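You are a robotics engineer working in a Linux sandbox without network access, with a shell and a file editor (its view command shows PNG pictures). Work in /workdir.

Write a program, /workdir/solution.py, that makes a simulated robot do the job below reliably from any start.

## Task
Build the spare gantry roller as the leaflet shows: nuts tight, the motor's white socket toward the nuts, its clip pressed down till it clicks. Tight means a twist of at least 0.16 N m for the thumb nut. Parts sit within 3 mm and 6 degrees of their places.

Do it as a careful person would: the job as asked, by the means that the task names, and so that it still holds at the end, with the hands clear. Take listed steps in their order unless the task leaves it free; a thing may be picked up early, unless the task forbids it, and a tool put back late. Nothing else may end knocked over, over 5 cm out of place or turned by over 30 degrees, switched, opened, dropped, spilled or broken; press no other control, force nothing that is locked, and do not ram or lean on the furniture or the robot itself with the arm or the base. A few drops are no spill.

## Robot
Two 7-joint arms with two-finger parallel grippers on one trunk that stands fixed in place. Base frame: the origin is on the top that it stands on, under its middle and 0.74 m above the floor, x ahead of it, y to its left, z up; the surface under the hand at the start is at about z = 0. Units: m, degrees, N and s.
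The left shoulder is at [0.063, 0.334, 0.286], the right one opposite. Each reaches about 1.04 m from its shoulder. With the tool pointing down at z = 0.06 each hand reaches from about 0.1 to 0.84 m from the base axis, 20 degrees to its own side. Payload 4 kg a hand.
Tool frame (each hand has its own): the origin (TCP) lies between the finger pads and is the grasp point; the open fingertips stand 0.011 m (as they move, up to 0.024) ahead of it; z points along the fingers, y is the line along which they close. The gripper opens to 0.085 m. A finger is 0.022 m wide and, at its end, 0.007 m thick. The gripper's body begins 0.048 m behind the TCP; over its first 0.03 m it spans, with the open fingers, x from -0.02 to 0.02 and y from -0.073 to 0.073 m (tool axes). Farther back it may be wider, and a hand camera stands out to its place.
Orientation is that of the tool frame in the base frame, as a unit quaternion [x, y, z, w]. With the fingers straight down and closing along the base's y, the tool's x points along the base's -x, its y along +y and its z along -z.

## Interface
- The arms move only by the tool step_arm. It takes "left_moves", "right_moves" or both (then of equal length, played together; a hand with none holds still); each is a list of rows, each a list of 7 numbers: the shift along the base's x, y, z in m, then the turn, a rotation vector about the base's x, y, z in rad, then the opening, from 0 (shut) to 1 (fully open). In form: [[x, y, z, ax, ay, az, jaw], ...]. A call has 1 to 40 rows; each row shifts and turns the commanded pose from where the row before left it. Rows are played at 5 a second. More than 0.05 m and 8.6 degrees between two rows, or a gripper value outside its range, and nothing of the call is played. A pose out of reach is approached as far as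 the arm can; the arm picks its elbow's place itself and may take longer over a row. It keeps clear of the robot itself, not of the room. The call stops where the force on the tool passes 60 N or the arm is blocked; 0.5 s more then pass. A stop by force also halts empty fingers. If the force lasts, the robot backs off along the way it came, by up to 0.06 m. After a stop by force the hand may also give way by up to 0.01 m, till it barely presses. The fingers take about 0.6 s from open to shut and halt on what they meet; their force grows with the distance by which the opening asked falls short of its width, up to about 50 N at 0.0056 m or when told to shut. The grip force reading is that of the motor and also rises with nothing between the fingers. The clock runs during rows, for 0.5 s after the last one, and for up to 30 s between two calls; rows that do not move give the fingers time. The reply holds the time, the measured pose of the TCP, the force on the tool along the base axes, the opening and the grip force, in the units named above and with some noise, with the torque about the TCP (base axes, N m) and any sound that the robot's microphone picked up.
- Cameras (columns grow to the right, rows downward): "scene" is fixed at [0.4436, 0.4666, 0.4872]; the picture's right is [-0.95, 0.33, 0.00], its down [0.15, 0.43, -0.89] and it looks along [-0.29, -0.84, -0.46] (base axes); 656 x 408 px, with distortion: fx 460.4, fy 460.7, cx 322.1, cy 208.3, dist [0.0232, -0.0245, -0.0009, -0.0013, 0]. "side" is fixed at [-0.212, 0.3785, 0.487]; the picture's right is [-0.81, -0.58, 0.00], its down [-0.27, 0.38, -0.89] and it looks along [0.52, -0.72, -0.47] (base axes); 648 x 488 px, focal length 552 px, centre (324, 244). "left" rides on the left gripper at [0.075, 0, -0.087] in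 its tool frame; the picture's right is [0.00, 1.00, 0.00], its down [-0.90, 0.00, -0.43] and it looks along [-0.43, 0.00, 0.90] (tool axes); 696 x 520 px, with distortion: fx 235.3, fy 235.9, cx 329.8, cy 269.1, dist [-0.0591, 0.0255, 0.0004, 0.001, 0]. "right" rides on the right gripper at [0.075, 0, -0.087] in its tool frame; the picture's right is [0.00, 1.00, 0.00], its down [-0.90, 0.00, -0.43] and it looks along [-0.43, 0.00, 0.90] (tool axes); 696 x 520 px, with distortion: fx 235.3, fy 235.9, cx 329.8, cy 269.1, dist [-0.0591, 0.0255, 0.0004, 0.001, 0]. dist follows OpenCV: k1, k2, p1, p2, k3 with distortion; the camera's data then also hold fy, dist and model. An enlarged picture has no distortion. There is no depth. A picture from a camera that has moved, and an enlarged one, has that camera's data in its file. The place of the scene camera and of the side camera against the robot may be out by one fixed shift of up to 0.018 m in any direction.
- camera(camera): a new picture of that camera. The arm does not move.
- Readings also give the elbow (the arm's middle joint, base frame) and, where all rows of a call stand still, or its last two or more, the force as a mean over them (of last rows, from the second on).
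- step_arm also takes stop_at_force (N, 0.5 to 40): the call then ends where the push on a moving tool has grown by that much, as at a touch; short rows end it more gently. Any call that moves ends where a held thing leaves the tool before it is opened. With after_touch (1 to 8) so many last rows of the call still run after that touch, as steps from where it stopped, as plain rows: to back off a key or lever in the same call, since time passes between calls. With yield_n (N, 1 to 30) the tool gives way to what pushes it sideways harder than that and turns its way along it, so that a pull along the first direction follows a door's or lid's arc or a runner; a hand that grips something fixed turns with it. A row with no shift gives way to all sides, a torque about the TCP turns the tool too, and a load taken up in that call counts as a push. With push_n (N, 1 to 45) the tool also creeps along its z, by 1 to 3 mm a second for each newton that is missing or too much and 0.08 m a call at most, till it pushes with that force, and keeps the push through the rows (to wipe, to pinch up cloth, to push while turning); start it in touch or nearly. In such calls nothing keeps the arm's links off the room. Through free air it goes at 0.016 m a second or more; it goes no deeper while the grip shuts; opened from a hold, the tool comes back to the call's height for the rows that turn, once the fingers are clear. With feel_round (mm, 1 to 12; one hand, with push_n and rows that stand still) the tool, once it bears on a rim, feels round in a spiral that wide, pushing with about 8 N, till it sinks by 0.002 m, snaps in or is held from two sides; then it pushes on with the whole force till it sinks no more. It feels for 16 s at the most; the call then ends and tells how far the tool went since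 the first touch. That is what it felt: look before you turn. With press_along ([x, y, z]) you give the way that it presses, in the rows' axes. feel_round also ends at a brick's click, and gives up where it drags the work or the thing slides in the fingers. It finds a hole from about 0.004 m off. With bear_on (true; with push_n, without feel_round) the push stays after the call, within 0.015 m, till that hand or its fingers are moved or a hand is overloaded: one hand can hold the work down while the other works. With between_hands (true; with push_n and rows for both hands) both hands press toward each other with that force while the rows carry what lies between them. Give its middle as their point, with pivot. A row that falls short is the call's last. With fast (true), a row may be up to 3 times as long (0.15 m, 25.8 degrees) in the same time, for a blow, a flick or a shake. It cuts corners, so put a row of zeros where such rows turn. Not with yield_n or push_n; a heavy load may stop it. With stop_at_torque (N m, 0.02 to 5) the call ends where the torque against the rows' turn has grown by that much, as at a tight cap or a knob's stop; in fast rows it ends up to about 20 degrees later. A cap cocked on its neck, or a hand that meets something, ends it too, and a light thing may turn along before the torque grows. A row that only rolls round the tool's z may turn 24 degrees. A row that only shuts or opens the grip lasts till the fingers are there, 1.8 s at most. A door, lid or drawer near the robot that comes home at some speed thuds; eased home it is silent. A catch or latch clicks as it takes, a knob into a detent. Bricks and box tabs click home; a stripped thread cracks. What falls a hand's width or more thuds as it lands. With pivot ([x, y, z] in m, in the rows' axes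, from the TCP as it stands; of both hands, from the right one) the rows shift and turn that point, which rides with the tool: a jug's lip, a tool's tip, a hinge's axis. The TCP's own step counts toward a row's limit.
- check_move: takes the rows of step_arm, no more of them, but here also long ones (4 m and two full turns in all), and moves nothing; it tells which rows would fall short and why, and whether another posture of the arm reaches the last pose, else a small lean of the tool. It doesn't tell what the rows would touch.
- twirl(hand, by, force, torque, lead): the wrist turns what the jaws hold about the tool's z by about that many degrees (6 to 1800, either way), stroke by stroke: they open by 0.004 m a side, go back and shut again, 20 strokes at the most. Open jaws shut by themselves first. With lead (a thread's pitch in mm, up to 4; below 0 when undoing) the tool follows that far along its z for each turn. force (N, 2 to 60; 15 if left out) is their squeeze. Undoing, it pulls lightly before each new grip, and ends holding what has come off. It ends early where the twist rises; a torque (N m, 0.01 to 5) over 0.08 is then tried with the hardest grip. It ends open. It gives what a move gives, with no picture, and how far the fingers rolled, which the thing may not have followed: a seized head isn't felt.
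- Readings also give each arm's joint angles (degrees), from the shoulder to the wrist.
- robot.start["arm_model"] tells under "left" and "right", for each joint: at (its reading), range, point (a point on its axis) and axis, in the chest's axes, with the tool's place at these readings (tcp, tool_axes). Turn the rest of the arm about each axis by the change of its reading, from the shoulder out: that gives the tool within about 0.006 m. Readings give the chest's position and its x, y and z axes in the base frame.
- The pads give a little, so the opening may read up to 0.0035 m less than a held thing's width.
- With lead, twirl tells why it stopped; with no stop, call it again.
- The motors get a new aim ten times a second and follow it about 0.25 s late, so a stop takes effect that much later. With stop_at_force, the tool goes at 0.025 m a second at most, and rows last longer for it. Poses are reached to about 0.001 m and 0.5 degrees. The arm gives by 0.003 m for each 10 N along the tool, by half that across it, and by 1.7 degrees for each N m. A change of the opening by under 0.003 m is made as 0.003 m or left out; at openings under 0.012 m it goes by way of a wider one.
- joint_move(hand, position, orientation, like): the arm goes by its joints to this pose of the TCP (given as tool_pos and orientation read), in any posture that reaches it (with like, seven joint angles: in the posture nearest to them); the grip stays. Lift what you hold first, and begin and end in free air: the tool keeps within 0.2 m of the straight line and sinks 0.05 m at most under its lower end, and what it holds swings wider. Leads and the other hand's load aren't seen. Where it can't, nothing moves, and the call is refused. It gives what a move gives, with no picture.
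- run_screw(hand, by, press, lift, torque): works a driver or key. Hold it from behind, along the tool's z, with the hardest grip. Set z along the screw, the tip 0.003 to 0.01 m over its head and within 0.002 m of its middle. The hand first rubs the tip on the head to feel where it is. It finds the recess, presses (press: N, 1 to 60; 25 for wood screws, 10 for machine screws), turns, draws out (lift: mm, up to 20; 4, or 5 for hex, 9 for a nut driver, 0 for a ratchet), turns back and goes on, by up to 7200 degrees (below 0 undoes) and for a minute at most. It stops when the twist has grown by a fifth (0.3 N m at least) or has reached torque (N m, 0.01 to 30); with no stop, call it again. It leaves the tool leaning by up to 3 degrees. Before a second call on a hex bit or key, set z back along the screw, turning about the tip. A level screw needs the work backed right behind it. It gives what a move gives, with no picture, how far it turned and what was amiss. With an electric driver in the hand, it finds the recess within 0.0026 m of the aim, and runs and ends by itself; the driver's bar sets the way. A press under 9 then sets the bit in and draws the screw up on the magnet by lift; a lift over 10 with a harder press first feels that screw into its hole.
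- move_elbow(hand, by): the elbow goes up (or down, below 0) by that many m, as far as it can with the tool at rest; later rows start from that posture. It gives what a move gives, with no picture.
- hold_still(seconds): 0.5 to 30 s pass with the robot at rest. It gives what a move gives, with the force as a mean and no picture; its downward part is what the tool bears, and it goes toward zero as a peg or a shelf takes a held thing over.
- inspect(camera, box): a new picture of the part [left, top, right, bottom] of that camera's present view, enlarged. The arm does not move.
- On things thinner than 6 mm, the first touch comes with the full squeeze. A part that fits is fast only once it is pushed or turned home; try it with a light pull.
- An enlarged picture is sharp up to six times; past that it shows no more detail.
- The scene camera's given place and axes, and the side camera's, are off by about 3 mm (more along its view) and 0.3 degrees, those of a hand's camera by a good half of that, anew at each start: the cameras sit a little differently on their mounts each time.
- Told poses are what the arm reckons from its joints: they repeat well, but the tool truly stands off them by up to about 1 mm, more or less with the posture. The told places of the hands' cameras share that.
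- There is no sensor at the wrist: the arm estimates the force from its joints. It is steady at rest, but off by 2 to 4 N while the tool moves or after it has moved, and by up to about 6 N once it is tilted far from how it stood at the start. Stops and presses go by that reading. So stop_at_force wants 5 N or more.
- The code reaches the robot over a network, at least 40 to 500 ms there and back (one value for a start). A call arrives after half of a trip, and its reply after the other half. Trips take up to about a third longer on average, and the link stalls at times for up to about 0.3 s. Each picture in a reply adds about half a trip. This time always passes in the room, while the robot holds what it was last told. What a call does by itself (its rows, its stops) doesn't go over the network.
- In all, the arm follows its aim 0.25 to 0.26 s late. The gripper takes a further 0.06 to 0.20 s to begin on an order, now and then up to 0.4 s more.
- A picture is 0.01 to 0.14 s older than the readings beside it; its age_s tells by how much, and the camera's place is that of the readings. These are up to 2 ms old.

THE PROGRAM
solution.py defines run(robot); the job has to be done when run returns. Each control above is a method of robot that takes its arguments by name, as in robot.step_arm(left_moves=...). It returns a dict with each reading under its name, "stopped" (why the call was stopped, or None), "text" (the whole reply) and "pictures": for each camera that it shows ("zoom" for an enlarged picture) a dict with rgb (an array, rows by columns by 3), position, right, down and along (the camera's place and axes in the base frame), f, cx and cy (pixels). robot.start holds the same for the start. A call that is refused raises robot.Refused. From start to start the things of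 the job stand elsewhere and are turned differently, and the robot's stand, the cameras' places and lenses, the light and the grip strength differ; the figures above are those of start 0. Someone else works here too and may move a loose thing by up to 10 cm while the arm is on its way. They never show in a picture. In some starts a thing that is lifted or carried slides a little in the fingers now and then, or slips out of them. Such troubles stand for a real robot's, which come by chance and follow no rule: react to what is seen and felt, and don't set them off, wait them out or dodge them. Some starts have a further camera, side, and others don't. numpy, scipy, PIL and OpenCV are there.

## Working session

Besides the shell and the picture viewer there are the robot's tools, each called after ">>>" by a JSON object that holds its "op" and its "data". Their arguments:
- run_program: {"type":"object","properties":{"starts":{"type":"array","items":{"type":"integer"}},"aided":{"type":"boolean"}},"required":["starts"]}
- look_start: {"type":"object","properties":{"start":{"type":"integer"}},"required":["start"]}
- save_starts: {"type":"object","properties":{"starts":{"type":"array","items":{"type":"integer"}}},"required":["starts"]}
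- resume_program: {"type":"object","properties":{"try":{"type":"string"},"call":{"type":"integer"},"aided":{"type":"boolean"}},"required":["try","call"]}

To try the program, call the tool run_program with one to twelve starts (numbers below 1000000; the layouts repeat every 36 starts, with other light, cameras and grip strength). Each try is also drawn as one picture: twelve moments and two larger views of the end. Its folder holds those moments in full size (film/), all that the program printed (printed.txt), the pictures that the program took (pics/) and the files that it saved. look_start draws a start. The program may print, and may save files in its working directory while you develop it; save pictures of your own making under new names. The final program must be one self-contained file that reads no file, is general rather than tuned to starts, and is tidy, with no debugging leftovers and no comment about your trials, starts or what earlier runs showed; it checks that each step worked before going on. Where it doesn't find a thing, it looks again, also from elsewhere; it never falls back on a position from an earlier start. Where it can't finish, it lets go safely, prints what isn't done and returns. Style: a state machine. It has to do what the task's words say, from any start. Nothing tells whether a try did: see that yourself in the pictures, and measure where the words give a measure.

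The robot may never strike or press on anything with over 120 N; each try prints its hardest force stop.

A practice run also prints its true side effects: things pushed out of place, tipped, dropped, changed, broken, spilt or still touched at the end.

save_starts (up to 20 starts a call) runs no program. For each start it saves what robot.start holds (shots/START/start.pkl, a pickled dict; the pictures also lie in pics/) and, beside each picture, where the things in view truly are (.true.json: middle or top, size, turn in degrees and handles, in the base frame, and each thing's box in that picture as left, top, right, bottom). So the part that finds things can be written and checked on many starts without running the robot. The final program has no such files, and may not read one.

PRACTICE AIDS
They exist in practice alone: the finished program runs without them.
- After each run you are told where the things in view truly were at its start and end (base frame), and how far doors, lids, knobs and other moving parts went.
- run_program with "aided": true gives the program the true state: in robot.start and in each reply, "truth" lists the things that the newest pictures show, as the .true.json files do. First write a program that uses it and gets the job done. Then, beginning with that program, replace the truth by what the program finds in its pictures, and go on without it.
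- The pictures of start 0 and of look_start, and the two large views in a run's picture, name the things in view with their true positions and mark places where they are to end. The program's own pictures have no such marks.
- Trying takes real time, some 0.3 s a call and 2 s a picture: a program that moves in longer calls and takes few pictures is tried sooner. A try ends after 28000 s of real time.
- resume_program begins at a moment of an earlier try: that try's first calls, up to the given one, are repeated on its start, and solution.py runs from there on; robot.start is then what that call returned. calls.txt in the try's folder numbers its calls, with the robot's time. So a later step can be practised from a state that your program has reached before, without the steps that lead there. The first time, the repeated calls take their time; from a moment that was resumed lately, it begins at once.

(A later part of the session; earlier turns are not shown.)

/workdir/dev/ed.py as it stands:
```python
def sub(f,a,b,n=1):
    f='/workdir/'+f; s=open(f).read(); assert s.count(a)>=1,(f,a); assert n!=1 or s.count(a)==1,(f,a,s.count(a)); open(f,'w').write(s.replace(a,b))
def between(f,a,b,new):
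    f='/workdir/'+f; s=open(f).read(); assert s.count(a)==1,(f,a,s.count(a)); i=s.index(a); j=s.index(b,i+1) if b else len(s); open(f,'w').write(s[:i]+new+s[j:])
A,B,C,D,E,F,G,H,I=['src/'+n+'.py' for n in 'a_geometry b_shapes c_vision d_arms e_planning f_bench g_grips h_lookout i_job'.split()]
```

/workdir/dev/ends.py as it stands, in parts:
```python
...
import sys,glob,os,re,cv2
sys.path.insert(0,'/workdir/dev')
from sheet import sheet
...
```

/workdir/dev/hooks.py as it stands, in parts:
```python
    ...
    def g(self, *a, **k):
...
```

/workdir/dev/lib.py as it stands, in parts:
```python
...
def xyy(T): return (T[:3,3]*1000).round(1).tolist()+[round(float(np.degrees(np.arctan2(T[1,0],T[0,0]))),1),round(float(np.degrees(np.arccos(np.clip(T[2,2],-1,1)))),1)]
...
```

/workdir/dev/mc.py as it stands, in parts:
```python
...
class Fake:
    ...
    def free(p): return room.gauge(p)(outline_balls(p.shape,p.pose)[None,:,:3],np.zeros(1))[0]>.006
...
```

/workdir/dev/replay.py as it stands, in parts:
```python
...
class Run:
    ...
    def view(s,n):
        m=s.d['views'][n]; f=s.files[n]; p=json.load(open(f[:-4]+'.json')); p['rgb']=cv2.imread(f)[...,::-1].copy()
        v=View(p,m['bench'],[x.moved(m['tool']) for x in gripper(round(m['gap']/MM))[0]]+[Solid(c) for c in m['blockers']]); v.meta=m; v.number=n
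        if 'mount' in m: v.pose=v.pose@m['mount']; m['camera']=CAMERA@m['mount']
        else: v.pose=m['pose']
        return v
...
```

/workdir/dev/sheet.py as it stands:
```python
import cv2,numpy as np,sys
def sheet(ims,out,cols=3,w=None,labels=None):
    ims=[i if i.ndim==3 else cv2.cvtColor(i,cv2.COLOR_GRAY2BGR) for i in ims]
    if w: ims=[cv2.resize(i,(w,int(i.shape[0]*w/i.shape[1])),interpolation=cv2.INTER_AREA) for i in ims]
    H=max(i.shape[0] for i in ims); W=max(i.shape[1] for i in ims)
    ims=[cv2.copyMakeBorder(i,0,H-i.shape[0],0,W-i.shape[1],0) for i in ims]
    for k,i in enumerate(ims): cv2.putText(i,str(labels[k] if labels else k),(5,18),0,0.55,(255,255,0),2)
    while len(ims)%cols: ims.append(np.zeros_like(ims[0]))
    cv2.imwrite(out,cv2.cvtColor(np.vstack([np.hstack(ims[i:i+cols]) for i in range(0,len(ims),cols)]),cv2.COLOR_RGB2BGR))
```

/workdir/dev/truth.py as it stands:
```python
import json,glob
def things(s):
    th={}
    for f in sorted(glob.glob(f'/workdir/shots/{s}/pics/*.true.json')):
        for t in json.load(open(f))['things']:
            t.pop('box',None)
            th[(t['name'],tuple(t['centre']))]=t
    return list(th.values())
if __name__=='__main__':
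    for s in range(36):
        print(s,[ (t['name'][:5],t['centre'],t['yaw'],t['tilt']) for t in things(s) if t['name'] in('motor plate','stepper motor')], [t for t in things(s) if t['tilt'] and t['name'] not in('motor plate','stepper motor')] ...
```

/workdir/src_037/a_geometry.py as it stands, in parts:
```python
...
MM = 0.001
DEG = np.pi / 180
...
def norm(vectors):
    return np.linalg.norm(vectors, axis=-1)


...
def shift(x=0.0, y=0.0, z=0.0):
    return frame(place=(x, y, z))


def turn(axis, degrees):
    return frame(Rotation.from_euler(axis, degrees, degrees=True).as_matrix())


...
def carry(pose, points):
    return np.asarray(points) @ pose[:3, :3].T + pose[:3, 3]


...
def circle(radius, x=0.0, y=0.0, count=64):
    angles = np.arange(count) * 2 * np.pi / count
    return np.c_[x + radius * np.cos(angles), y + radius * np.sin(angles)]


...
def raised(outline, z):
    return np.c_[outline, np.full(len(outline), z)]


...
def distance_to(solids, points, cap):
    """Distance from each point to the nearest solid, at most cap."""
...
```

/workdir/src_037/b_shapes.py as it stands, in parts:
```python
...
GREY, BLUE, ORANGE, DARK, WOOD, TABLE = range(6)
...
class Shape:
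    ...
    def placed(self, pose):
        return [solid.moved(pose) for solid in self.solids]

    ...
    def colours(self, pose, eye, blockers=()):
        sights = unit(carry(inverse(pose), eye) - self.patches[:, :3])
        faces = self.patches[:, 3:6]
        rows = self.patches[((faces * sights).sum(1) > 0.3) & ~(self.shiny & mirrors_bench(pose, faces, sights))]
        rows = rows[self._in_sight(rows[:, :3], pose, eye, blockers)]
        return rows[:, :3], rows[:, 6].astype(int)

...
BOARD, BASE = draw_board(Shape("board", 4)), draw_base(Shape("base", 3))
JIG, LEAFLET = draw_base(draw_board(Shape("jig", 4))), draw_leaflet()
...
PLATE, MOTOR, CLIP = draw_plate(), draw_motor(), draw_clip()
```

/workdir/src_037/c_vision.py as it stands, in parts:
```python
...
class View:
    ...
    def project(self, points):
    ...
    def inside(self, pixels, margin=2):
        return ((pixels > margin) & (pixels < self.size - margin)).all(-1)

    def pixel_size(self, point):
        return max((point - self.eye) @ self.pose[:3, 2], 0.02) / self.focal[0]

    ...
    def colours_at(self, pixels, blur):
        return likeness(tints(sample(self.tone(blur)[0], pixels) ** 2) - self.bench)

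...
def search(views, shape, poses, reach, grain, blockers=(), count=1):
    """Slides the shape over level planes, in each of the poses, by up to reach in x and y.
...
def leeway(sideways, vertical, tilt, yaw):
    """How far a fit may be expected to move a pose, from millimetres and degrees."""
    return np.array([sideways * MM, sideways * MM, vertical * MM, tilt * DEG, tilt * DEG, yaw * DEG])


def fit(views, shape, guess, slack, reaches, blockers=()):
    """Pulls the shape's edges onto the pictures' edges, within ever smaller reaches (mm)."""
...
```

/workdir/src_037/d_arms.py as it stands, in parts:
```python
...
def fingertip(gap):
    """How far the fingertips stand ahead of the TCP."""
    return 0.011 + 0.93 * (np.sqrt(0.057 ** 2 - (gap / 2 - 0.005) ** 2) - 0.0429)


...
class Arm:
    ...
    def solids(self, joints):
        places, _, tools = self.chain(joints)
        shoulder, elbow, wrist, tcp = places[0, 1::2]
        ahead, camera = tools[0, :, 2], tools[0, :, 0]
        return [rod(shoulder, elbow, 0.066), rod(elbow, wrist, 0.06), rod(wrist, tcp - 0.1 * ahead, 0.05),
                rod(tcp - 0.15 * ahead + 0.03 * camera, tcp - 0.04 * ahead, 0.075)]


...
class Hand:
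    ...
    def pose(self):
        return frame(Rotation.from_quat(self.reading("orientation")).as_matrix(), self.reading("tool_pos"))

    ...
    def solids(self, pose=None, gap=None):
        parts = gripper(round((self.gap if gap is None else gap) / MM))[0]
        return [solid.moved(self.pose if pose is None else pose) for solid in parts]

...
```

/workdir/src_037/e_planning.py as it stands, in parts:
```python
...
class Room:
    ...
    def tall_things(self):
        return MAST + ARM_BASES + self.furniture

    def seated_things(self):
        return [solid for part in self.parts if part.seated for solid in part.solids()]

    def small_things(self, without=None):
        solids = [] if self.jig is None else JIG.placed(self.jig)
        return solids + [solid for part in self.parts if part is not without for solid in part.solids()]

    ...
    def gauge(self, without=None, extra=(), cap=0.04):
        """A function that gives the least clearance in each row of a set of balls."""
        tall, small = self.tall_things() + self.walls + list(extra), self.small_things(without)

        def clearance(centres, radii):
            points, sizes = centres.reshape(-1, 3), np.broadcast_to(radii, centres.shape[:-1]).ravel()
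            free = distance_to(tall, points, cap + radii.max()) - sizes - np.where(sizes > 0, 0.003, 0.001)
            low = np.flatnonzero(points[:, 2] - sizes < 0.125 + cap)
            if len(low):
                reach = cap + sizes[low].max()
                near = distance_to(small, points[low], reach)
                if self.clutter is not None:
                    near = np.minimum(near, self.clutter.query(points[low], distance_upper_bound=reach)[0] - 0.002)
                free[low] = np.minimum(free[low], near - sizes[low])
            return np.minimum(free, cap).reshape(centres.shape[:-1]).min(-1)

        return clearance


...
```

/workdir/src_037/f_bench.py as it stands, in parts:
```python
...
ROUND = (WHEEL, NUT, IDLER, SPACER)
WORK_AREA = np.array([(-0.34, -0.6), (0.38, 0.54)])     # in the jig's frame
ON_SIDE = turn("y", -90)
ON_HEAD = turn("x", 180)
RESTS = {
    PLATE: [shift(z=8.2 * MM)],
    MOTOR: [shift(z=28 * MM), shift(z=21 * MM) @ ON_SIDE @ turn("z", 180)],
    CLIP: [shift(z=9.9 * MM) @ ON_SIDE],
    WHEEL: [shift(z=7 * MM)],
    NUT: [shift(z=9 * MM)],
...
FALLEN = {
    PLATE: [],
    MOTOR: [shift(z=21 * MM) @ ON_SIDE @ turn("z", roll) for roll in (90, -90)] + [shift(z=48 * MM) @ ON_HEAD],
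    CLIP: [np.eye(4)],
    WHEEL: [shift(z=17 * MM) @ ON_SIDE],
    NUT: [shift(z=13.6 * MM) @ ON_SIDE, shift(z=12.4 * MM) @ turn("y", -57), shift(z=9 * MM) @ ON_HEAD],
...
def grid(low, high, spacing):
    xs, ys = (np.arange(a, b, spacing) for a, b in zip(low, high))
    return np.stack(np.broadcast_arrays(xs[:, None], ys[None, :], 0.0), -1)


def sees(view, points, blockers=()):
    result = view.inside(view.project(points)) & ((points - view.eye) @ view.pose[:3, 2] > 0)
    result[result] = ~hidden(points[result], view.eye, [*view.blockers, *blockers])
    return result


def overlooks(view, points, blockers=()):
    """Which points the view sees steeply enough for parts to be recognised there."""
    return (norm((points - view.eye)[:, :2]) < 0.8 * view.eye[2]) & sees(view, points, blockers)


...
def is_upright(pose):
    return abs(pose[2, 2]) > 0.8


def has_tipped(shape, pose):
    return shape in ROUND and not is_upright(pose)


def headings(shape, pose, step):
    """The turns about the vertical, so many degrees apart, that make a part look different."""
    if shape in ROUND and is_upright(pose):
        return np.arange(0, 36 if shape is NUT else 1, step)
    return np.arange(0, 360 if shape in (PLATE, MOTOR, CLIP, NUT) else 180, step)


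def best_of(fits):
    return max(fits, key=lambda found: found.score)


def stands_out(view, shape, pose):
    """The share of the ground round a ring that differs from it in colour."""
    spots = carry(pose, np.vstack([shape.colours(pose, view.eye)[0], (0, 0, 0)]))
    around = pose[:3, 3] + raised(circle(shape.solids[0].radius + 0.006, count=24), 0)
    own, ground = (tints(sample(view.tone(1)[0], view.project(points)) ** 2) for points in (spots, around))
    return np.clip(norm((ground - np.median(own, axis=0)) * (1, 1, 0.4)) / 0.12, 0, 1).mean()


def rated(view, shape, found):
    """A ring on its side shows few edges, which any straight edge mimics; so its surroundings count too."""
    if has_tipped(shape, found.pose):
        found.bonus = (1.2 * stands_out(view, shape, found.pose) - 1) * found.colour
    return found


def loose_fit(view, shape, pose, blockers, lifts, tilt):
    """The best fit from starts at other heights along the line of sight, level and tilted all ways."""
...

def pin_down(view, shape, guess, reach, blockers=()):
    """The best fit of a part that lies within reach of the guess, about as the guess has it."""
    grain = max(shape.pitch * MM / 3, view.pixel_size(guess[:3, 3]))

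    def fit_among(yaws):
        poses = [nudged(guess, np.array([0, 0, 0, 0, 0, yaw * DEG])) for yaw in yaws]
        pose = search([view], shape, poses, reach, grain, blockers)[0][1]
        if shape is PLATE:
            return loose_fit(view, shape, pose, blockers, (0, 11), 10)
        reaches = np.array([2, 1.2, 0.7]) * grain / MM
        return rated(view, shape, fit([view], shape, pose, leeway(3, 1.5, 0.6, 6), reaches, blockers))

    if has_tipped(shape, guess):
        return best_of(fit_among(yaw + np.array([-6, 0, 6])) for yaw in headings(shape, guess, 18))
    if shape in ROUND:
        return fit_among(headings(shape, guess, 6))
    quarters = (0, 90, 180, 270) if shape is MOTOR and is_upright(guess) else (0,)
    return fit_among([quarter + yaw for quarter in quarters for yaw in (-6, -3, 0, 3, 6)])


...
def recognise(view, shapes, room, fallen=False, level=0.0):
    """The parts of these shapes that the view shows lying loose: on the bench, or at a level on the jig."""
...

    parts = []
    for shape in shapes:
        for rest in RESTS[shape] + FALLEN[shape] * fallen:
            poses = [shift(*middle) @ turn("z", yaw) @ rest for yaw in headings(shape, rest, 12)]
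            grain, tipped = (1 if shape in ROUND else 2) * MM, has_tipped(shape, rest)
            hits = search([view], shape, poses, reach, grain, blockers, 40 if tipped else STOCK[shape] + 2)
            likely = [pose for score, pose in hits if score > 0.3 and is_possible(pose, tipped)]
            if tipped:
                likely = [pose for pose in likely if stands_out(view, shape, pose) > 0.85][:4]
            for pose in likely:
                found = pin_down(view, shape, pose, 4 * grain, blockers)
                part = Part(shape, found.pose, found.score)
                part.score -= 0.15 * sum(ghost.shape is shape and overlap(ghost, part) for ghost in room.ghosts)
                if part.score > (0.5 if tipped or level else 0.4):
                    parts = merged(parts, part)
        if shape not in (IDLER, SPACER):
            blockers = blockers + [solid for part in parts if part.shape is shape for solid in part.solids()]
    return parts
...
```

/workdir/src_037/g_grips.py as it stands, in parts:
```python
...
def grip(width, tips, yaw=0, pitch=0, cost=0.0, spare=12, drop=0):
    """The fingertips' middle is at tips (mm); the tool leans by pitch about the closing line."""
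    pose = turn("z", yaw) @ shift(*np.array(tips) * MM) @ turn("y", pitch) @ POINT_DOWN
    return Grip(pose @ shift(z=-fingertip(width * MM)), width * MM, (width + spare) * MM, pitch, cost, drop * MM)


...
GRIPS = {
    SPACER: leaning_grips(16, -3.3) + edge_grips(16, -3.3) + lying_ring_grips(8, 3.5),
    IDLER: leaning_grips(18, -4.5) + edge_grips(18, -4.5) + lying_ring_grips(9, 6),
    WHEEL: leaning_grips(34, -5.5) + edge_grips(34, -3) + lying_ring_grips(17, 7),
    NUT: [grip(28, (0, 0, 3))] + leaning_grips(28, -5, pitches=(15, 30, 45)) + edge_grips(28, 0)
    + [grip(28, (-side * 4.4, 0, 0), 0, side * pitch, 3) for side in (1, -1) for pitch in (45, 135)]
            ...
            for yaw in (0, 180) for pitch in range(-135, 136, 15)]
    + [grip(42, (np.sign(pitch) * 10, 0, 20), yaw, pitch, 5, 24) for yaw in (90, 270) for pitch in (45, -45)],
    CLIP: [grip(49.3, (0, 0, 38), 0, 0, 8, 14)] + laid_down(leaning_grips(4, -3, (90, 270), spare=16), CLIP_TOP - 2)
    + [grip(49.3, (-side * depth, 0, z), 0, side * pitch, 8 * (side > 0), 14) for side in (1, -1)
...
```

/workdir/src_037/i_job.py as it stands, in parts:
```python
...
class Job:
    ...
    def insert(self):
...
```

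```bash
cd /workdir
cat > /tmp/e.py <<'E'
import sys; sys.path.insert(0,'/workdir/dev')
from ed import *
sub(F,'''    MOTOR: [shift(z=21 * MM) @ ON_SIDE @ turn("z", roll) for roll in (90, -90)] + [shift(z=48 * MM) @ ON_HEAD],
''','''    MOTOR: [shift(z=21 * MM) @ ON_SIDE @ turn("z", roll) for roll in (90, -90)]
    + [shift(z=20.8 * MM) @ turn("y", -81.3), shift(z=48 * MM) @ ON_HEAD],
''')
sub(F,'''def pin_down(''','''def rolled_fit(view, pose, blockers):
    """The best fit of a motor that lies on any of its sides or edges, and maybe with one end raised."""
    middle = carry(pose, (0, 0, 0.024))
    level = shift(*middle) @ turn("z", np.arctan2(-pose[1, 2], -pose[0, 2]) / DEG)
    starts = [level @ turn("y", slope - 90) @ turn("z", roll) @ shift(z=-0.024)
              for slope in (-12, 0, 12) for roll in range(0, 360, 22)]
    rough = [fit([view], MOTOR, start, leeway(8, 5, 10, 10), (6, 4, 2.5), blockers) for start in starts]
    rough.sort(key=lambda found: -found.score)
    return best_of(loose_fit(view, MOTOR, found.pose, blockers, (0,), 6) for found in rough[:4])


def pin_down(''')
E
python /tmp/e.py; cat > /tmp/a.py <<'E'
import sys; sys.path.insert(0,'/workdir/dev')
from replay import *
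import time
def views(run,p,after,count):
    r=Run(run); p=np.array(p)*MM; out=[]
    for n in sorted(r.files):
        if n>after and r.d['views'][n]['zoom']:
            v=r.view(n)
            if overlooks(v,p[None])[0] and v.inside(v.project(p[None]),50)[0]: out.append((v,r.room(n)))
            if len(out)==count: break
    return out
ims=[];lab=[]
for run,p,after in (('037_start191',(397,-114,25),430),('037_start214',(28,-94,20),424)):
    for v,room in views(run,p,after,7):
        t=time.time(); parts=recognise(v,[MOTOR],room,True); t1=time.time()-t
        for q in parts:
            t=time.time(); f=rolled_fit(v,q.pose,room.seated_things())
            print(run[9:],v.number,xyy(q.pose),'%.2f'%q.score,'->',xyy(f.pose),'xz %.2f'%f.pose[2,0],'sc %.2f sup %.2f col %.2f'%(f.score,f.support,f.colour),'%.1fs %.1fs'%(t1,time.time()-t))
        if not parts: print(run[9:],v.number,'none')
E
python /tmp/a.py
```

```text
191 435 none
191 438 none
191 440 [396.2, -120.6, 20.8, -89.7, 81.4] 0.52 -> [394.0, -123.5, 25.7, -4.3, 87.6] xz 0.95 sc 0.76 sup 0.76 col 1.00 1.9s 0.8s
191 443 none
191 444 [396.9, -120.3, 20.7, -87.1, 81.2] 0.55 -> [394.9, -122.1, 21.9, -18.8, 85.4] xz 0.98 sc 0.69 sup 0.69 col 1.00 2.3s 0.8s
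191 462 none
191 472 none
214 429 [21.4, -86.1, 20.2, 133.5, 81.6] 0.64 -> [21.4, -86.0, 20.0, 133.6, 81.7] xz 0.99 sc 0.64 sup 0.76 col 0.74 2.9s 1.0s
214 436 none
214 439 [21.8, -86.1, 20.4, 132.9, 81.0] 0.65 -> [21.8, -86.1, 20.2, 132.4, 80.8] xz 0.99 sc 0.66 sup 0.68 col 0.94 2.9s 1.2s
214 493 [22.4, -87.2, 21.1, 134.1, 80.8] 0.61 -> [22.1, -87.4, 21.1, 135.9, 81.0] xz 0.99 sc 0.64 sup 0.67 col 0.93 2.4s 0.9s
214 504 [22.0, -87.0, 20.5, 133.5, 81.0] 0.72 -> [21.9, -87.0, 20.3, 133.8, 80.8] xz 0.99 sc 0.72 sup 0.76 col 0.92 2.5s 1.0s
214 508 [21.5, -87.2, 20.7, 134.0, 81.4] 0.61 -> [24.3, -89.0, 25.5, 124.3, 78.6] xz 0.98 sc 0.52 sup 0.58 col 0.83 2.1s 1.0s
214 518 [20.6, -87.4, 20.0, 133.8, 81.2] 0.72 -> [20.4, -87.2, 19.5, 134.1, 81.2] xz 0.99 sc 0.72 sup 0.84 col 0.76 2.7s 1.1s
```

```bash
cd /workdir; cat > /tmp/a.py <<'E'
import sys; sys.path.insert(0,'/workdir/dev')
from replay import *
import time
run,after,p=[('037_start191',430,(395,-122)),('037_start214',424,(22,-87))][int(sys.argv[1])]
r=Run(run); k=0
for n in sorted(r.files):
    if n>after and r.d['views'][n]['zoom'] and k<45:
        k+=1; v=r.view(n); room=r.room(n)
        cells=carry(room.jig,grid(*WORK_AREA,.02)).reshape(-1,3); cells=cells[sees(v,cells)]
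        if not len(cells): continue
        middle,reach=(cells.min(0)+cells.max(0))/2,np.ptp(cells[:,:2],axis=0)/2+.01
        bl=[s for q in room.parts if q.seated for s in q.solids()]+BASE.placed(room.jig)[1:]
        barred=room.tall_things()+room.walls+JIG.placed(room.jig)+bl
        hits=[]
        for rest in (RESTS[MOTOR]+FALLEN[MOTOR]):
            if not is_upright(rest):
                hits+=search([v],MOTOR,[shift(*middle)@turn('z',y)@rest for y in range(0,360,12)],reach,2*MM,bl,3)
        hits=[h for h in sorted(hits,key=lambda h:-h[0]) if h[0]>.25 and distance_to(barred,h[1][None,:3,3]*(1,1,0)+(0,0,.003),.01)[0]>0]
        done=[]
        for s,pose in hits:
            if any(norm((pose-d)[:2,3])<.01 for d in done) or len(done)>=3: continue
            done.append(pose); g=pin_down(v,MOTOR,pose,.008,bl); f=rolled_fit(v,g.pose,bl)
            true=norm(f.pose[:2,3]/MM-p)<12
            near=norm(f.pose[:2,3]/MM-p)<70
            if near or f.score>.45: print('TRUE ' if true else 'near ' if near else 'ghost',n,'search %.2f rigid %.2f rolled %.2f (sup %.2f col %.2f seen %.2f)'%(s,g.score,f.score,f.support,f.colour,f.seen),np.round(xyy(f.pose)).astype(int),'roll %.0f'%np.degrees(np.arctan2(f.pose[2,1],f.pose[2,0])))
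E
python /tmp/a.py 0 > /tmp/o0.txt & python /tmp/a.py 1 > /tmp/o1.txt; wait; sort -s -k1,1 /tmp/o0.txt | grep -v near | cut -c1-140 | head -40; echo; sort -s -k1,1 /tmp/o1.txt | grep -v near | head -30; grep -h near /tmp/o?.txt | sort -k8,8nr | head -6
```

```text
TRUE  435 search 0.65 rigid 0.30 rolled 0.70 (sup 0.70 col 1.00 seen 1.00) [ 394 -124   26    6   91] roll -17
TRUE  440 search 0.72 rigid 0.30 rolled 0.71 (sup 0.71 col 1.00 seen 1.00) [ 394 -124   27    5   90] roll -18
TRUE  444 search 0.63 rigid 0.55 rolled 0.69 (sup 0.69 col 1.00 seen 1.00) [ 395 -122   22  -19   85] roll -11
TRUE  462 search 0.83 rigid 0.28 rolled 0.55 (sup 0.56 col 0.96 seen 1.00) [ 395 -121   19   13   93] roll -19
TRUE  466 search 0.58 rigid 0.33 rolled 0.69 (sup 0.69 col 1.00 seen 0.85) [ 392 -124   28    4   90] roll -6
TRUE  472 search 0.82 rigid 0.30 rolled 0.55 (sup 0.57 col 0.96 seen 1.00) [ 395 -121   16   19   94] roll -17
TRUE  504 search 0.62 rigid 0.28 rolled 0.67 (sup 0.69 col 0.95 seen 1.00) [ 394 -124   26    5   90] roll -17
TRUE  510 search 0.73 rigid 0.35 rolled 0.45 (sup 0.51 col 0.83 seen 1.00) [ 395 -121   15   18   94] roll -18
ghost 435 search 0.63 rigid 0.11 rolled 0.47 (sup 0.47 col 1.00 seen 0.77) [ 272 -223   28   18  102] roll 4
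ghost 448 search 0.69 rigid 0.46 rolled 0.47 (sup 0.50 col 0.91 seen 1.00) [ 244 -404   18  167   81] roll 2
ghost 450 search 0.66 rigid 0.43 rolled 0.50 (sup 0.52 col 0.93 seen 1.00) [ 265 -240   32  -97   86] roll -47
ghost 450 search 0.62 rigid 0.45 rolled 0.52 (sup 0.55 col 0.90 seen 1.00) [ 277 -234   19  -86   81] roll 80
ghost 450 search 0.62 rigid 0.20 rolled 0.48 (sup 0.52 col 0.86 seen 1.00) [ 254 -220   42  -96  110] roll -1
ghost 459 search 0.29 rigid 0.09 rolled 0.48 (sup 0.75 col 0.77 seen 0.35) [ 533 -164   29  -45  113] roll -26
ghost 465 search 0.47 rigid 0.25 rolled 0.68 (sup 0.68 col 1.00 seen 0.61) [ 293 -240   24   83  108] roll -2
ghost 467 search 0.64 rigid 0.12 rolled 0.63 (sup 0.63 col 1.00 seen 0.83) [ 294 -233   47   93  107] roll 1
ghost 467 search 0.59 rigid 0.14 rolled 0.51 (sup 0.58 col 0.80 seen 0.88) [ 267 -212   35   88   88] roll 84
ghost 467 search 0.55 rigid 0.06 rolled 0.60 (sup 0.60 col 1.00 seen 0.69) [ 280 -233   46  114  106] roll 8
ghost 470 search 0.49 rigid 0.39 rolled 0.64 (sup 0.64 col 1.00 seen 0.66) [ 293 -201   29  -81  103] roll 3
ghost 470 search 0.45 rigid 0.26 rolled 0.61 (sup 0.61 col 1.00 seen 0.80) [ 266 -231   24  111   88] roll 5
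ghost 471 search 0.62 rigid 0.21 rolled 0.48 (sup 0.50 col 0.92 seen 1.00) [ 266 -231   22  151   88] roll 1
ghost 471 search 0.56 rigid 0.36 rolled 0.46 (sup 0.51 col 0.86 seen 1.00) [ 293 -248   37   83  109] roll -2
ghost 471 search 0.55 rigid 0.09 rolled 0.47 (sup 0.50 col 1.00 seen 0.53) [ 271 -405   30  118  112] roll 12
ghost 480 search 0.69 rigid 0.48 rolled 0.48 (sup 0.51 col 0.90 seen 1.00) [ 244 -404   19  166   82] roll 2
ghost 491 search 0.53 rigid 0.40 rolled 0.47 (sup 0.47 col 1.00 seen 0.90) [ 318 -232   10  -15   65] roll 4
ghost 495 search 0.72 rigid 0.17 rolled 0.47 (sup 0.47 col 1.00 seen 1.00) [ 266 -236   13 -102   89] roll -8
ghost 495 search 0.63 rigid 0.30 rolled 0.52 (sup 0.57 col 0.86 seen 1.00) [ 297 -215   53  -77  100] roll 3
ghost 498 search 0.66 rigid 0.22 rolled 0.46 (sup 0.47 col 0.95 seen 1.00) [ 266 -233   14   96   89] roll 9
ghost 498 search 0.59 rigid 0.35 rolled 0.52 (sup 0.57 col 0.86 seen 0.99) [ 298 -200   52   92   85] roll -0
ghost 499 search 0.62 rigid 0.29 rolled 0.46 (sup 0.50 col 0.86 seen 1.00) [ 269 -198   53   11   88] roll 6
ghost 499 search 0.61 rigid 0.32 rolled 0.46 (sup 0.51 col 0.86 seen 1.00) [ 265 -244   53  -10   88] roll -13
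ghost 500 search 0.44 rigid 0.63 rolled 0.64 (sup 0.70 col 1.00 seen 0.52) [ 297 -200   34  -79   98] roll 2
ghost 500 search 0.44 rigid 0.32 rolled 0.64 (sup 0.70 col 1.00 seen 0.51) [ 265 -232   27   57   97] roll 13
ghost 504 search 0.68 rigid 0.39 rolled 0.48 (sup 0.48 col 0.98 seen 1.00) [ 266 -236   17 -116   89] roll -3
ghost 505 search 0.61 rigid 0.29 rolled 0.46 (sup 0.51 col 0.86 seen 1.00) [ 267 -413   20   69  108] roll -7
ghost 511 search 0.64 rigid 0.20 rolled 0.49 (sup 0.49 col 1.00 seen 1.00) [ 266 -231   22  106   89] roll 5

TRUE  425 search 0.26 rigid 0.18 rolled 0.44 (sup 0.48 col 1.00 seen 0.52) [ 22 -87  18 136 105] roll -180
TRUE  429 search 0.70 rigid 0.64 rolled 0.64 (sup 0.76 col 0.74 seen 1.00) [ 21 -86  20 134  82] roll -0
TRUE  432 search 0.30 rigid 0.08 rolled 0.44 (sup 0.59 col 1.00 seen 0.34) [ 25 -97  24  -6 115] roll 20
TRUE  439 search 0.69 rigid 0.65 rolled 0.66 (sup 0.68 col 0.94 seen 1.00) [ 22 -86  20 132  81] roll 0
TRUE  493 search 0.81 rigid 0.61 rolled 0.64 (sup 0.67 col 0.93 seen 1.00) [ 22 -87  21 136  81] roll -0
TRUE  504 search 0.76 rigid 0.72 rolled 0.72 (sup 0.76 col 0.92 seen 1.00) [ 22 -87  20 134  81] roll 0
TRUE  507 search 0.51 rigid 0.32 rolled 0.46 (sup 0.56 col 0.70 seen 0.79) [ 22 -88  18 134  78] roll 0
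TRUE  508 search 0.71 rigid 0.61 rolled 0.52 (sup 0.58 col 0.83 seen 1.00) [ 24 -89  26 124  79] roll 2
ghost 433 search 0.59 rigid 0.27 rolled 0.48 (sup 0.52 col 0.86 seen 1.00) [ 286 -262   48  101   96] roll -1
ghost 440 search 0.62 rigid 0.27 rolled 0.48 (sup 0.48 col 1.00 seen 0.94) [ 293 -232   23  141   92] roll -2
ghost 445 search 0.59 rigid 0.39 rolled 0.50 (sup 0.54 col 0.86 seen 0.95) [ 310 -216   24  -67  113] roll 2
ghost 447 search 0.36 rigid 0.57 rolled 0.66 (sup 0.75 col 0.80 seen 0.60) [ 372 -223   24 -160   79] roll 6
ghost 447 search 0.32 rigid 0.42 rolled 0.56 (sup 0.64 col 0.80 seen 0.66) [ 413 -220   24 -172   97] roll 9
ghost 447 search 0.31 rigid 0.44 rolled 0.56 (sup 0.64 col 0.80 seen 0.66) [ 412 -220   24 -172   97] roll 9
ghost 460 search 0.63 rigid 0.25 rolled 0.51 (sup 0.53 col 0.94 seen 1.00) [ 300 -254   21  -70   89] roll 91
ghost 460 search 0.62 rigid 0.24 rolled 0.47 (sup 0.52 col 0.85 seen 1.00) [ 266 -249   37  -73  109] roll -1
ghost 461 search 0.31 rigid 0.51 rolled 0.65 (sup 0.74 col 1.00 seen 0.48) [ 280 -404   27 -178  118] roll 1
ghost 461 search 0.31 rigid 0.21 rolled 0.59 (sup 0.71 col 1.00 seen 0.43) [ 243 -406   32  -89   97] roll -86
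ghost 464 search 0.63 rigid 0.48 rolled 0.48 (sup 0.50 col 0.94 seen 1.00) [ 244 -404   16 -174   82] roll -1
ghost 464 search 0.54 rigid 0.31 rolled 0.47 (sup 0.52 col 0.86 seen 1.00) [ 281 -404   28 -180  116] roll 0
ghost 465 search 0.67 rigid 0.30 rolled 0.54 (sup 0.56 col 0.95 seen 1.00) [ 301 -257   35   97   89] roll -6
ghost 465 search 0.62 rigid 0.38 rolled 0.50 (sup 0.55 col 0.86 seen 1.00) [ 283 -292   41  -86   67] roll 6
ghost 466 search 0.25 rigid 0.57 rolled 0.60 (sup 0.87 col 1.00 seen 0.30) [ 244 -406   26   39   95] roll 4
ghost 471 search 0.43 rigid 0.44 rolled 0.64 (sup 0.75 col 1.00 seen 0.46) [ 276 -281   28 -166   91] roll 10
ghost 477 search 0.62 rigid 0.22 rolled 0.46 (sup 0.50 col 0.86 seen 1.00) [ 301 -262   50   16   90] roll -7
ghost 477 search 0.50 rigid 0.30 rolled 0.45 (sup 0.50 col 0.86 seen 1.00) [ 284 -221   48   54   80] roll 15
ghost 478 search 0.51 rigid 0.28 rolled 0.58 (sup 0.58 col 1.00 seen 0.74) [ 286 -271   25   76  111] roll -17
ghost 478 search 0.46 rigid 0.43 rolled 0.48 (sup 0.53 col 0.86 seen 0.73) [ 316 -228   35 -160  112] roll 0
ghost 481 search 0.68 rigid 0.20 rolled 0.51 (sup 0.56 col 0.86 seen 0.94) [ 291 -237   54  -50   96] roll 2
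ghost 481 search 0.62 rigid 0.25 rolled 0.52 (sup 0.53 col 0.97 seen 1.00) [ 304 -253   13  -90   86] roll -11
near  429 search 0.67 rigid 0.47 rolled 0.71 (sup 0.77 col 0.86 seen 1.00) [  54 -120   27  134  100] roll 0
near  504 search 0.63 rigid 0.41 rolled 0.68 (sup 0.76 col 0.82 seen 1.00) [  54 -121   28  132   99] roll -0
near  436 search 0.65 rigid 0.34 rolled 0.63 (sup 0.69 col 0.86 seen 1.00) [  53 -119   26  135  100] roll 0
near  508 search 0.64 rigid 0.34 rolled 0.62 (sup 0.68 col 0.86 seen 1.00) [  54 -121   28  134   98] roll 0
near  439 search 0.54 rigid 0.38 rolled 0.60 (sup 0.66 col 0.86 seen 1.00) [  53 -120   26  134  100] roll 0
near  440 search 0.63 rigid 0.28 rolled 0.60 (sup 0.65 col 0.86 seen 1.00) [391 -76  25   4  90] roll 16
```

```bash
cd /workdir; cat > /tmp/e.py <<'E'
import sys; sys.path.insert(0,'/workdir/dev')
from ed import *
sub(F,'''def rated(''','''def shows_pulley(view, pose):
    """Whether bright metal shows where a motor in this pose has its pulley; many a dark thing is like its body."""
    spots = carry(pose, [(x * MM, y * MM, z * MM) for x, y in circle(4, count=4) for z in (-25, -21, -17, -13)])
    greys = view.colours_at(view.project(spots), MM / view.pixel_size(spots[0]))[:, GREY]
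    return (greys * sees(view, spots, MOTOR.placed(pose)[:3])).mean()


def rated(''')
E
python /tmp/e.py; cat > /tmp/a.py <<'E'
import sys; sys.path.insert(0,'/workdir/dev')
from replay import *
import time
run,after,p=[('037_start191',430,(395,-122)),('037_start214',424,(22,-87))][int(sys.argv[1])]
r=Run(run); k=0
for n in sorted(r.files):
    if n>after and r.d['views'][n]['zoom'] and k<75:
        k+=1; v=r.view(n); room=r.room(n)
        cells=carry(room.jig,grid(*WORK_AREA,.02)).reshape(-1,3); cells=cells[sees(v,cells)]
        if not len(cells): continue
        middle,reach=(cells.min(0)+cells.max(0))/2,np.ptp(cells[:,:2],axis=0)/2+.01
        bl=[s for q in room.parts if q.seated for s in q.solids()]+BASE.placed(room.jig)[1:]
        barred=room.tall_things()+room.walls+JIG.placed(room.jig)+bl
        hits=[]
        for rest in (RESTS[MOTOR]+FALLEN[MOTOR]):
            if not is_upright(rest):
                hits+=search([v],MOTOR,[shift(*middle)@turn('z',y)@rest for y in range(0,360,12)],reach,2*MM,bl,8)
        hits=[h for h in sorted(hits,key=lambda h:-h[0]) if h[0]>.3 and distance_to(barred,h[1][None,:3,3]*(1,1,0)+(0,0,.003),.01)[0]>0]
        done=[]
        for s,pose in hits:
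            g0=shows_pulley(v,pose)
            if g0<.15 or any(norm((pose-d)[:2,3])<.01 for d in done) or len(done)>=3: continue
            done.append(pose); g=pin_down(v,MOTOR,pose,.008,bl); f=rolled_fit(v,g.pose,bl)
            true=norm(f.pose[:2,3]/MM-p)<12
            near=norm(f.pose[:2,3]/MM-p)<70
            if near or f.score>.35: print('TRUE ' if true else 'near ' if near else 'ghost',n,'search %.2f pulley %.2f %.2f rigid %.2f rolled %.2f (sup %.2f col %.2f seen %.2f)'%(s,g0,shows_pulley(v,f.pose),g.score,f.score,f.support,f.colour,f.seen),np.round(xyy(f.pose)).astype(int),'roll %.0f'%np.degrees(np.arctan2(f.pose[2,1],f.pose[2,0])))
E
python /tmp/a.py 0 > /tmp/o0.txt & python /tmp/a.py 1 > /tmp/o1.txt; wait; grep -h TRUE /tmp/o?.txt;  grep -hv TRUE /tmp/o?.txt | sort -k11,11nr | head -14; cat /tmp/o?.txt | wc -l
```

```text
TRUE  435 search 0.65 pulley 0.44 0.97 rigid 0.30 rolled 0.70 (sup 0.70 col 1.00 seen 1.00) [ 394 -124   26    6   91] roll -17
TRUE  440 search 0.72 pulley 0.57 1.00 rigid 0.30 rolled 0.71 (sup 0.71 col 1.00 seen 1.00) [ 394 -124   27    5   90] roll -18
TRUE  443 search 0.54 pulley 0.82 0.97 rigid 0.32 rolled 0.68 (sup 0.68 col 1.00 seen 1.00) [ 395 -121   21  -27   84] roll -11
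TRUE  444 search 0.63 pulley 0.33 0.99 rigid 0.55 rolled 0.69 (sup 0.69 col 1.00 seen 1.00) [ 395 -122   22  -19   85] roll -11
TRUE  462 search 0.83 pulley 0.99 1.00 rigid 0.28 rolled 0.55 (sup 0.56 col 0.96 seen 1.00) [ 395 -121   19   13   93] roll -19
TRUE  470 search 0.44 pulley 0.48 0.97 rigid 0.33 rolled 0.49 (sup 0.49 col 1.00 seen 0.60) [ 394 -126   25 -178   91] roll 29
TRUE  472 search 0.82 pulley 0.88 1.00 rigid 0.30 rolled 0.55 (sup 0.57 col 0.96 seen 1.00) [ 395 -121   16   19   94] roll -17
TRUE  510 search 0.73 pulley 0.74 1.00 rigid 0.35 rolled 0.45 (sup 0.51 col 0.83 seen 1.00) [ 395 -121   15   18   94] roll -18
TRUE  550 search 0.55 pulley 0.25 0.62 rigid 0.17 rolled 0.59 (sup 0.70 col 0.75 seen 0.96) [ 394 -124   27 -176   90] roll 73
TRUE  556 search 0.38 pulley 0.67 0.62 rigid 0.26 rolled 0.60 (sup 0.70 col 0.76 seen 0.76) [ 394 -124   27 -176   90] roll 73
TRUE  560 search 0.76 pulley 0.57 0.89 rigid 0.25 rolled 0.58 (sup 0.59 col 0.98 seen 1.00) [ 395 -125   25 -176   90] roll 74
TRUE  429 search 0.70 pulley 0.37 0.50 rigid 0.64 rolled 0.64 (sup 0.76 col 0.74 seen 1.00) [ 21 -86  20 134  82] roll -0
TRUE  436 search 0.46 pulley 0.61 0.49 rigid 0.28 rolled 0.63 (sup 0.73 col 0.76 seen 1.00) [ 21 -86  19 134  82] roll -0
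TRUE  439 search 0.69 pulley 0.80 0.77 rigid 0.65 rolled 0.66 (sup 0.68 col 0.94 seen 1.00) [ 22 -86  20 132  81] roll 0
TRUE  493 search 0.81 pulley 0.50 0.81 rigid 0.61 rolled 0.64 (sup 0.67 col 0.93 seen 1.00) [ 22 -87  21 136  81] roll -0
TRUE  504 search 0.76 pulley 0.88 0.83 rigid 0.72 rolled 0.72 (sup 0.76 col 0.92 seen 1.00) [ 22 -87  20 134  81] roll 0
TRUE  508 search 0.71 pulley 0.68 0.56 rigid 0.61 rolled 0.52 (sup 0.58 col 0.83 seen 1.00) [ 24 -89  26 124  79] roll 2
TRUE  518 search 0.47 pulley 0.36 0.06 rigid 0.42 rolled 0.72 (sup 0.84 col 0.76 seen 1.00) [ 20 -87  20 134  81] roll -0
TRUE  542 search 0.76 pulley 0.88 0.84 rigid 0.70 rolled 0.71 (sup 0.75 col 0.92 seen 1.00) [ 22 -86  20 135  81] roll -0
TRUE  546 search 0.70 pulley 0.68 0.67 rigid 0.61 rolled 0.61 (sup 0.70 col 0.78 seen 1.00) [ 22 -86  21 134  81] roll -0
TRUE  549 search 0.76 pulley 0.68 0.74 rigid 0.66 rolled 0.67 (sup 0.72 col 0.89 seen 1.00) [ 22 -86  20 136  81] roll -0
TRUE  559 search 0.48 pulley 0.35 0.12 rigid 0.42 rolled 0.70 (sup 0.82 col 0.75 seen 1.00) [ 21 -86  20 134  81] roll -0
ghost 509 search 0.59 pulley 0.27 0.00 rigid 0.24 rolled 0.62 (sup 0.63 col 0.97 seen 0.69) [ 289 -233   35 -101   99] roll 16
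ghost 461 search 0.31 pulley 0.36 0.02 rigid 0.21 rolled 0.59 (sup 0.71 col 1.00 seen 0.43) [ 243 -406   32  -89   97] roll -86
ghost 486 search 0.38 pulley 0.17 0.00 rigid 0.10 rolled 0.58 (sup 0.77 col 1.00 seen 0.35) [ 319 -254   29 -116  109] roll 24
ghost 465 search 0.67 pulley 0.65 0.61 rigid 0.30 rolled 0.54 (sup 0.56 col 0.95 seen 1.00) [ 301 -257   35   97   89] roll -6
ghost 519 search 0.64 pulley 0.20 0.00 rigid 0.22 rolled 0.54 (sup 0.54 col 1.00 seen 0.88) [ 304 -219   29 -108  109] roll -17
ghost 569 search 0.39 pulley 0.59 0.00 rigid 0.12 rolled 0.53 (sup 0.72 col 0.97 seen 0.35) [ 489 -159   24  -98   89] roll -19
ghost 450 search 0.62 pulley 0.37 0.34 rigid 0.45 rolled 0.52 (sup 0.55 col 0.90 seen 1.00) [ 277 -234   19  -86   81] roll 80
ghost 481 search 0.62 pulley 0.70 0.72 rigid 0.25 rolled 0.52 (sup 0.53 col 0.97 seen 1.00) [ 304 -253   13  -90   86] roll -11
ghost 500 search 0.62 pulley 0.78 0.59 rigid 0.21 rolled 0.52 (sup 0.52 col 0.97 seen 0.97) [ 299 -258   38  -75   94] roll 49
ghost 531 search 0.54 pulley 0.77 0.77 rigid 0.28 rolled 0.52 (sup 0.52 col 1.00 seen 1.00) [ 275 -237   19  -60   86] roll 6
ghost 445 search 0.51 pulley 0.35 0.22 rigid 0.29 rolled 0.51 (sup 0.52 col 0.95 seen 0.95) [ 304 -250   22  173   86] roll 2
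ghost 460 search 0.63 pulley 0.74 0.76 rigid 0.25 rolled 0.51 (sup 0.53 col 0.94 seen 1.00) [ 300 -254   21  -70   89] roll 91
ghost 487 search 0.59 pulley 0.46 0.00 rigid 0.18 rolled 0.51 (sup 0.56 col 0.86 seen 0.91) [ 268 -375   31  -71  123] roll 16
ghost 501 search 0.33 pulley 0.16 0.04 rigid 0.12 rolled 0.51 (sup 0.60 col 0.91 seen 0.50) [ 247 -403   21 -121   88] roll -4
123
```

```bash
cd /workdir; cat > /tmp/e.py <<'E'
import sys; sys.path.insert(0,'/workdir/dev')
from ed import *
sub(F,'''    greys = view.colours_at(view.project(spots), MM / view.pixel_size(spots[0]))[:, GREY]
    return (greys * sees(view, spots, MOTOR.placed(pose)[:3])).mean()
''','''    colours = view.colours_at(view.project(spots), MM / view.pixel_size(spots[0]))
    return (colours[:, GREY] * (1 - colours[:, DARK]) * sees(view, spots, MOTOR.placed(pose)[:3])).mean()
''')
E
python /tmp/e.py; sed -i 's/g0<.15/g0<.06/' /tmp/a.py;  python /tmp/a.py 0 > /tmp/o0.txt & python /tmp/a.py 1 > /tmp/o1.txt; wait; grep -h TRUE /tmp/o?.txt | cut -c1-66;  grep -hv TRUE /tmp/o?.txt | sort -k7,7nr | head -8; cat /tmp/o?.txt | wc -l
```

```text
TRUE  435 search 0.65 pulley 0.28 0.88 rigid 0.30 rolled 0.70 (sup
TRUE  440 search 0.72 pulley 0.37 0.91 rigid 0.30 rolled 0.71 (sup
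TRUE  443 search 0.54 pulley 0.75 0.77 rigid 0.32 rolled 0.68 (sup
TRUE  444 search 0.63 pulley 0.21 0.68 rigid 0.55 rolled 0.69 (sup
TRUE  462 search 0.83 pulley 0.59 0.73 rigid 0.28 rolled 0.55 (sup
TRUE  466 search 0.46 pulley 0.09 0.09 rigid 0.37 rolled 0.69 (sup
TRUE  470 search 0.44 pulley 0.36 0.75 rigid 0.33 rolled 0.49 (sup
TRUE  472 search 0.82 pulley 0.63 0.77 rigid 0.30 rolled 0.55 (sup
TRUE  510 search 0.73 pulley 0.71 1.00 rigid 0.35 rolled 0.45 (sup
TRUE  550 search 0.50 pulley 0.19 0.14 rigid 0.14 rolled 0.59 (sup
TRUE  556 search 0.38 pulley 0.10 0.12 rigid 0.26 rolled 0.60 (sup
TRUE  560 search 0.76 pulley 0.20 0.41 rigid 0.25 rolled 0.58 (sup
TRUE  429 search 0.70 pulley 0.24 0.30 rigid 0.64 rolled 0.64 (sup
TRUE  436 search 0.46 pulley 0.24 0.30 rigid 0.28 rolled 0.63 (sup
TRUE  439 search 0.69 pulley 0.70 0.56 rigid 0.65 rolled 0.66 (sup
TRUE  493 search 0.81 pulley 0.24 0.49 rigid 0.61 rolled 0.64 (sup
TRUE  504 search 0.76 pulley 0.75 0.63 rigid 0.72 rolled 0.72 (sup
TRUE  508 search 0.71 pulley 0.60 0.40 rigid 0.61 rolled 0.52 (sup
TRUE  518 search 0.47 pulley 0.16 0.04 rigid 0.42 rolled 0.72 (sup
TRUE  542 search 0.76 pulley 0.73 0.63 rigid 0.70 rolled 0.71 (sup
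TRUE  546 search 0.70 pulley 0.58 0.50 rigid 0.61 rolled 0.61 (sup
TRUE  549 search 0.76 pulley 0.35 0.37 rigid 0.66 rolled 0.67 (sup
TRUE  559 search 0.48 pulley 0.11 0.08 rigid 0.42 rolled 0.70 (sup
near  508 search 0.37 pulley 0.15 1.00 rigid 0.15 rolled 0.17 (sup 0.26 col 0.45 seen 0.98) [-36 -96  25 150  98] roll 105
near  546 search 0.36 pulley 0.18 1.00 rigid 0.12 rolled 0.17 (sup 0.25 col 0.45 seen 0.96) [-36 -95  24 153 102] roll 95
near  538 search 0.46 pulley 0.83 0.99 rigid 0.11 rolled 0.21 (sup 0.22 col 0.94 seen 0.73) [ -41  -84   19 -173   90] roll 98
ghost 569 search 0.35 pulley 0.26 0.94 rigid 0.13 rolled 0.48 (sup 0.57 col 1.00 seen 0.45) [ 469 -158   28  -94   95] roll -109
near  550 search 0.41 pulley 0.09 0.76 rigid 0.13 rolled 0.23 (sup 0.26 col 0.80 seen 0.82) [448 -79  25  25  98] roll 161
ghost 538 search 0.45 pulley 0.72 0.62 rigid 0.22 rolled 0.43 (sup 0.51 col 1.00 seen 0.44) [ -52  -30   17 -129   76] roll 85
ghost 541 search 0.33 pulley 0.77 0.58 rigid 0.12 rolled 0.38 (sup 0.52 col 0.68 seen 0.50) [ -70 -212   21  -13   94] roll 22
near  538 search 0.46 pulley 0.34 0.42 rigid 0.06 rolled 0.23 (sup 0.26 col 0.81 seen 0.79) [ -46  -78   30 -166   96] roll 122
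51
```

```bash
cd /workdir; cat > /tmp/e.py <<'E'
import sys; sys.path.insert(0,'/workdir/dev')
from ed import *
sub(F,'''MOTOR.placed(pose)[:3])).mean()
''','''MOTOR.placed(pose)[:3])).mean() > 0.15
''')
sub(F,'''def has_tipped(shape, pose):
    return shape in ROUND and not is_upright(pose)
''','''def has_tipped(shape, pose):
    return shape in (*ROUND, MOTOR) and not is_upright(pose)
''')
sub(F,'''    if has_tipped(shape, found.pose):
        found.bonus''','''    if shape in ROUND and has_tipped(shape, found.pose):
        found.bonus''')
sub(F,'''    if has_tipped(shape, guess):
        return best_of(fit_among(yaw + np.array([-6, 0, 6])) for yaw in headings(shape, guess, 18))
    if shape in ROUND:
        return fit_among(headings(shape, guess, 6))
    quarters = (0, 90, 180, 270) if shape is MOTOR and is_upright(guess) else (0,)
''','''    if shape is MOTOR and has_tipped(shape, guess):
        flat = fit_among((-6, -3, 0, 3, 6))
        return best_of([flat, rolled_fit(view, flat.pose, blockers)])
    if has_tipped(shape, guess):
        return best_of(fit_among(yaw + np.array([-6, 0, 6])) for yaw in headings(shape, guess, 18))
    if shape in ROUND:
        return fit_among(headings(shape, guess, 6))
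    quarters = (0, 90, 180, 270) if shape is MOTOR else (0,)
''')
sub(F,'''            if tipped:
                likely = [pose for pose in likely if stands_out(view, shape, pose) > 0.85][:4]
''','''            if shape is MOTOR and rest[2, 2] < 0.5:
                likely = [pose for pose in likely if shows_pulley(view, pose)][:2]
            elif tipped:
                likely = [pose for pose in likely if stands_out(view, shape, pose) > 0.85][:4]
''')
sub(G,'''for yaw in (90, 270) for pitch in (45, -45)],''','''for yaw in (90, 270) for pitch in (45, -45)]
    + [grip(42, (np.sign(pitch) * -3, 0, 18), yaw, pitch, 8, 24) for yaw in (90, 270) for pitch in (65, -65, 90, -90)],''')
sub(E,'''        tall, small = self.tall_things() + self.walls + list(extra), self.small_things(without)
''','''        tall, small = self.tall_things() + self.walls + list(extra), self.small_things(without)
        wobbly = [solid for part in self.parts if part.shape is MOTOR and not part.seated and part is not without
                  for solid in part.solids()[:3]]   # it stands on its pulley, and gets a wider berth
''')
sub(E,'''                free[low] = np.minimum(free[low], near - sizes[low])
''','''                berth = distance_to(wobbly, points[low], 2 * reach + 0.002) - sizes[low] - 0.002
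                free[low] = np.min([free[low], near - sizes[low], berth / 2], axis=0)
''')
E
python /tmp/e.py; python - <<'E'
import sys; sys.path.insert(0,'/workdir/dev')
from lib import *
for g in GRIPS[MOTOR][-12:]:
    print(g.pitch,(g.pose[:3,3]*1e3).round(1),(carry(g.pose,(0,0,fingertip(.042)))*1e3).round(1),g.pose[:3,2].round(2))
for g in GRIPS[MOTOR][:19:3]:
    print(g.pitch,(g.pose[:3,3]*1e3).round(1),(carry(g.pose,(0,0,fingertip(.042)))*1e3).round(1),g.pose[:3,2].round(2))
E
```

```text
45 [ 0.  25.5 35.5] [ 0. 10. 20.] [-0.   -0.71 -0.71]
-45 [ -0.  -25.5  35.5] [ -0. -10.  20.] [ 0.    0.71 -0.71]
45 [ -0.  -25.5  35.5] [ -0. -10.  20.] [ 0.    0.71 -0.71]
-45 [ 0.  25.5 35.5] [ 0. 10. 20.] [-0.   -0.71 -0.71]
65 [ 0.  16.9 27.3] [-0. -3. 18.] [-0.   -0.91 -0.42]
-65 [ -0.  -16.9  27.3] [ 0.  3. 18.] [ 0.    0.91 -0.42]
90 [ 0. 19. 18.] [-0. -3. 18.] [-0. -1. -0.]
-90 [ -0. -19.  18.] [ 0.  3. 18.] [ 0.  1. -0.]
65 [ -0.  -16.9  27.3] [ 0.  3. 18.] [ 0.    0.91 -0.42]
-65 [ 0.  16.9 27.3] [-0. -3. 18.] [-0.   -0.91 -0.42]
90 [ -0. -19.  18.] [ 0.  3. 18.] [ 0.  1. -0.]
-90 [ 0. 19. 18.] [-0. -3. 18.] [-0. -1. -0.]
-135 [-15.5   0.   11.5] [ 0.  0. 27.] [0.71 0.   0.71]
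-90 [-22.   0.  27.] [ 0.  0. 27.] [ 1.  0. -0.]
-45 [-15.5   0.   36.5] [ 0.  0. 21.] [ 0.71  0.   -0.71]
0 [ 0.  0. 43.] [ 0.  0. 21.] [ 0.  0. -1.]
45 [15.5  0.  36.5] [ 0.  0. 21.] [-0.71  0.   -0.71]
90 [22.  0. 27.] [ 0.  0. 27.] [-1.  0. -0.]
135 [15.5  0.  11.5] [ 0.  0. 27.] [-0.71  0.    0.71]
```

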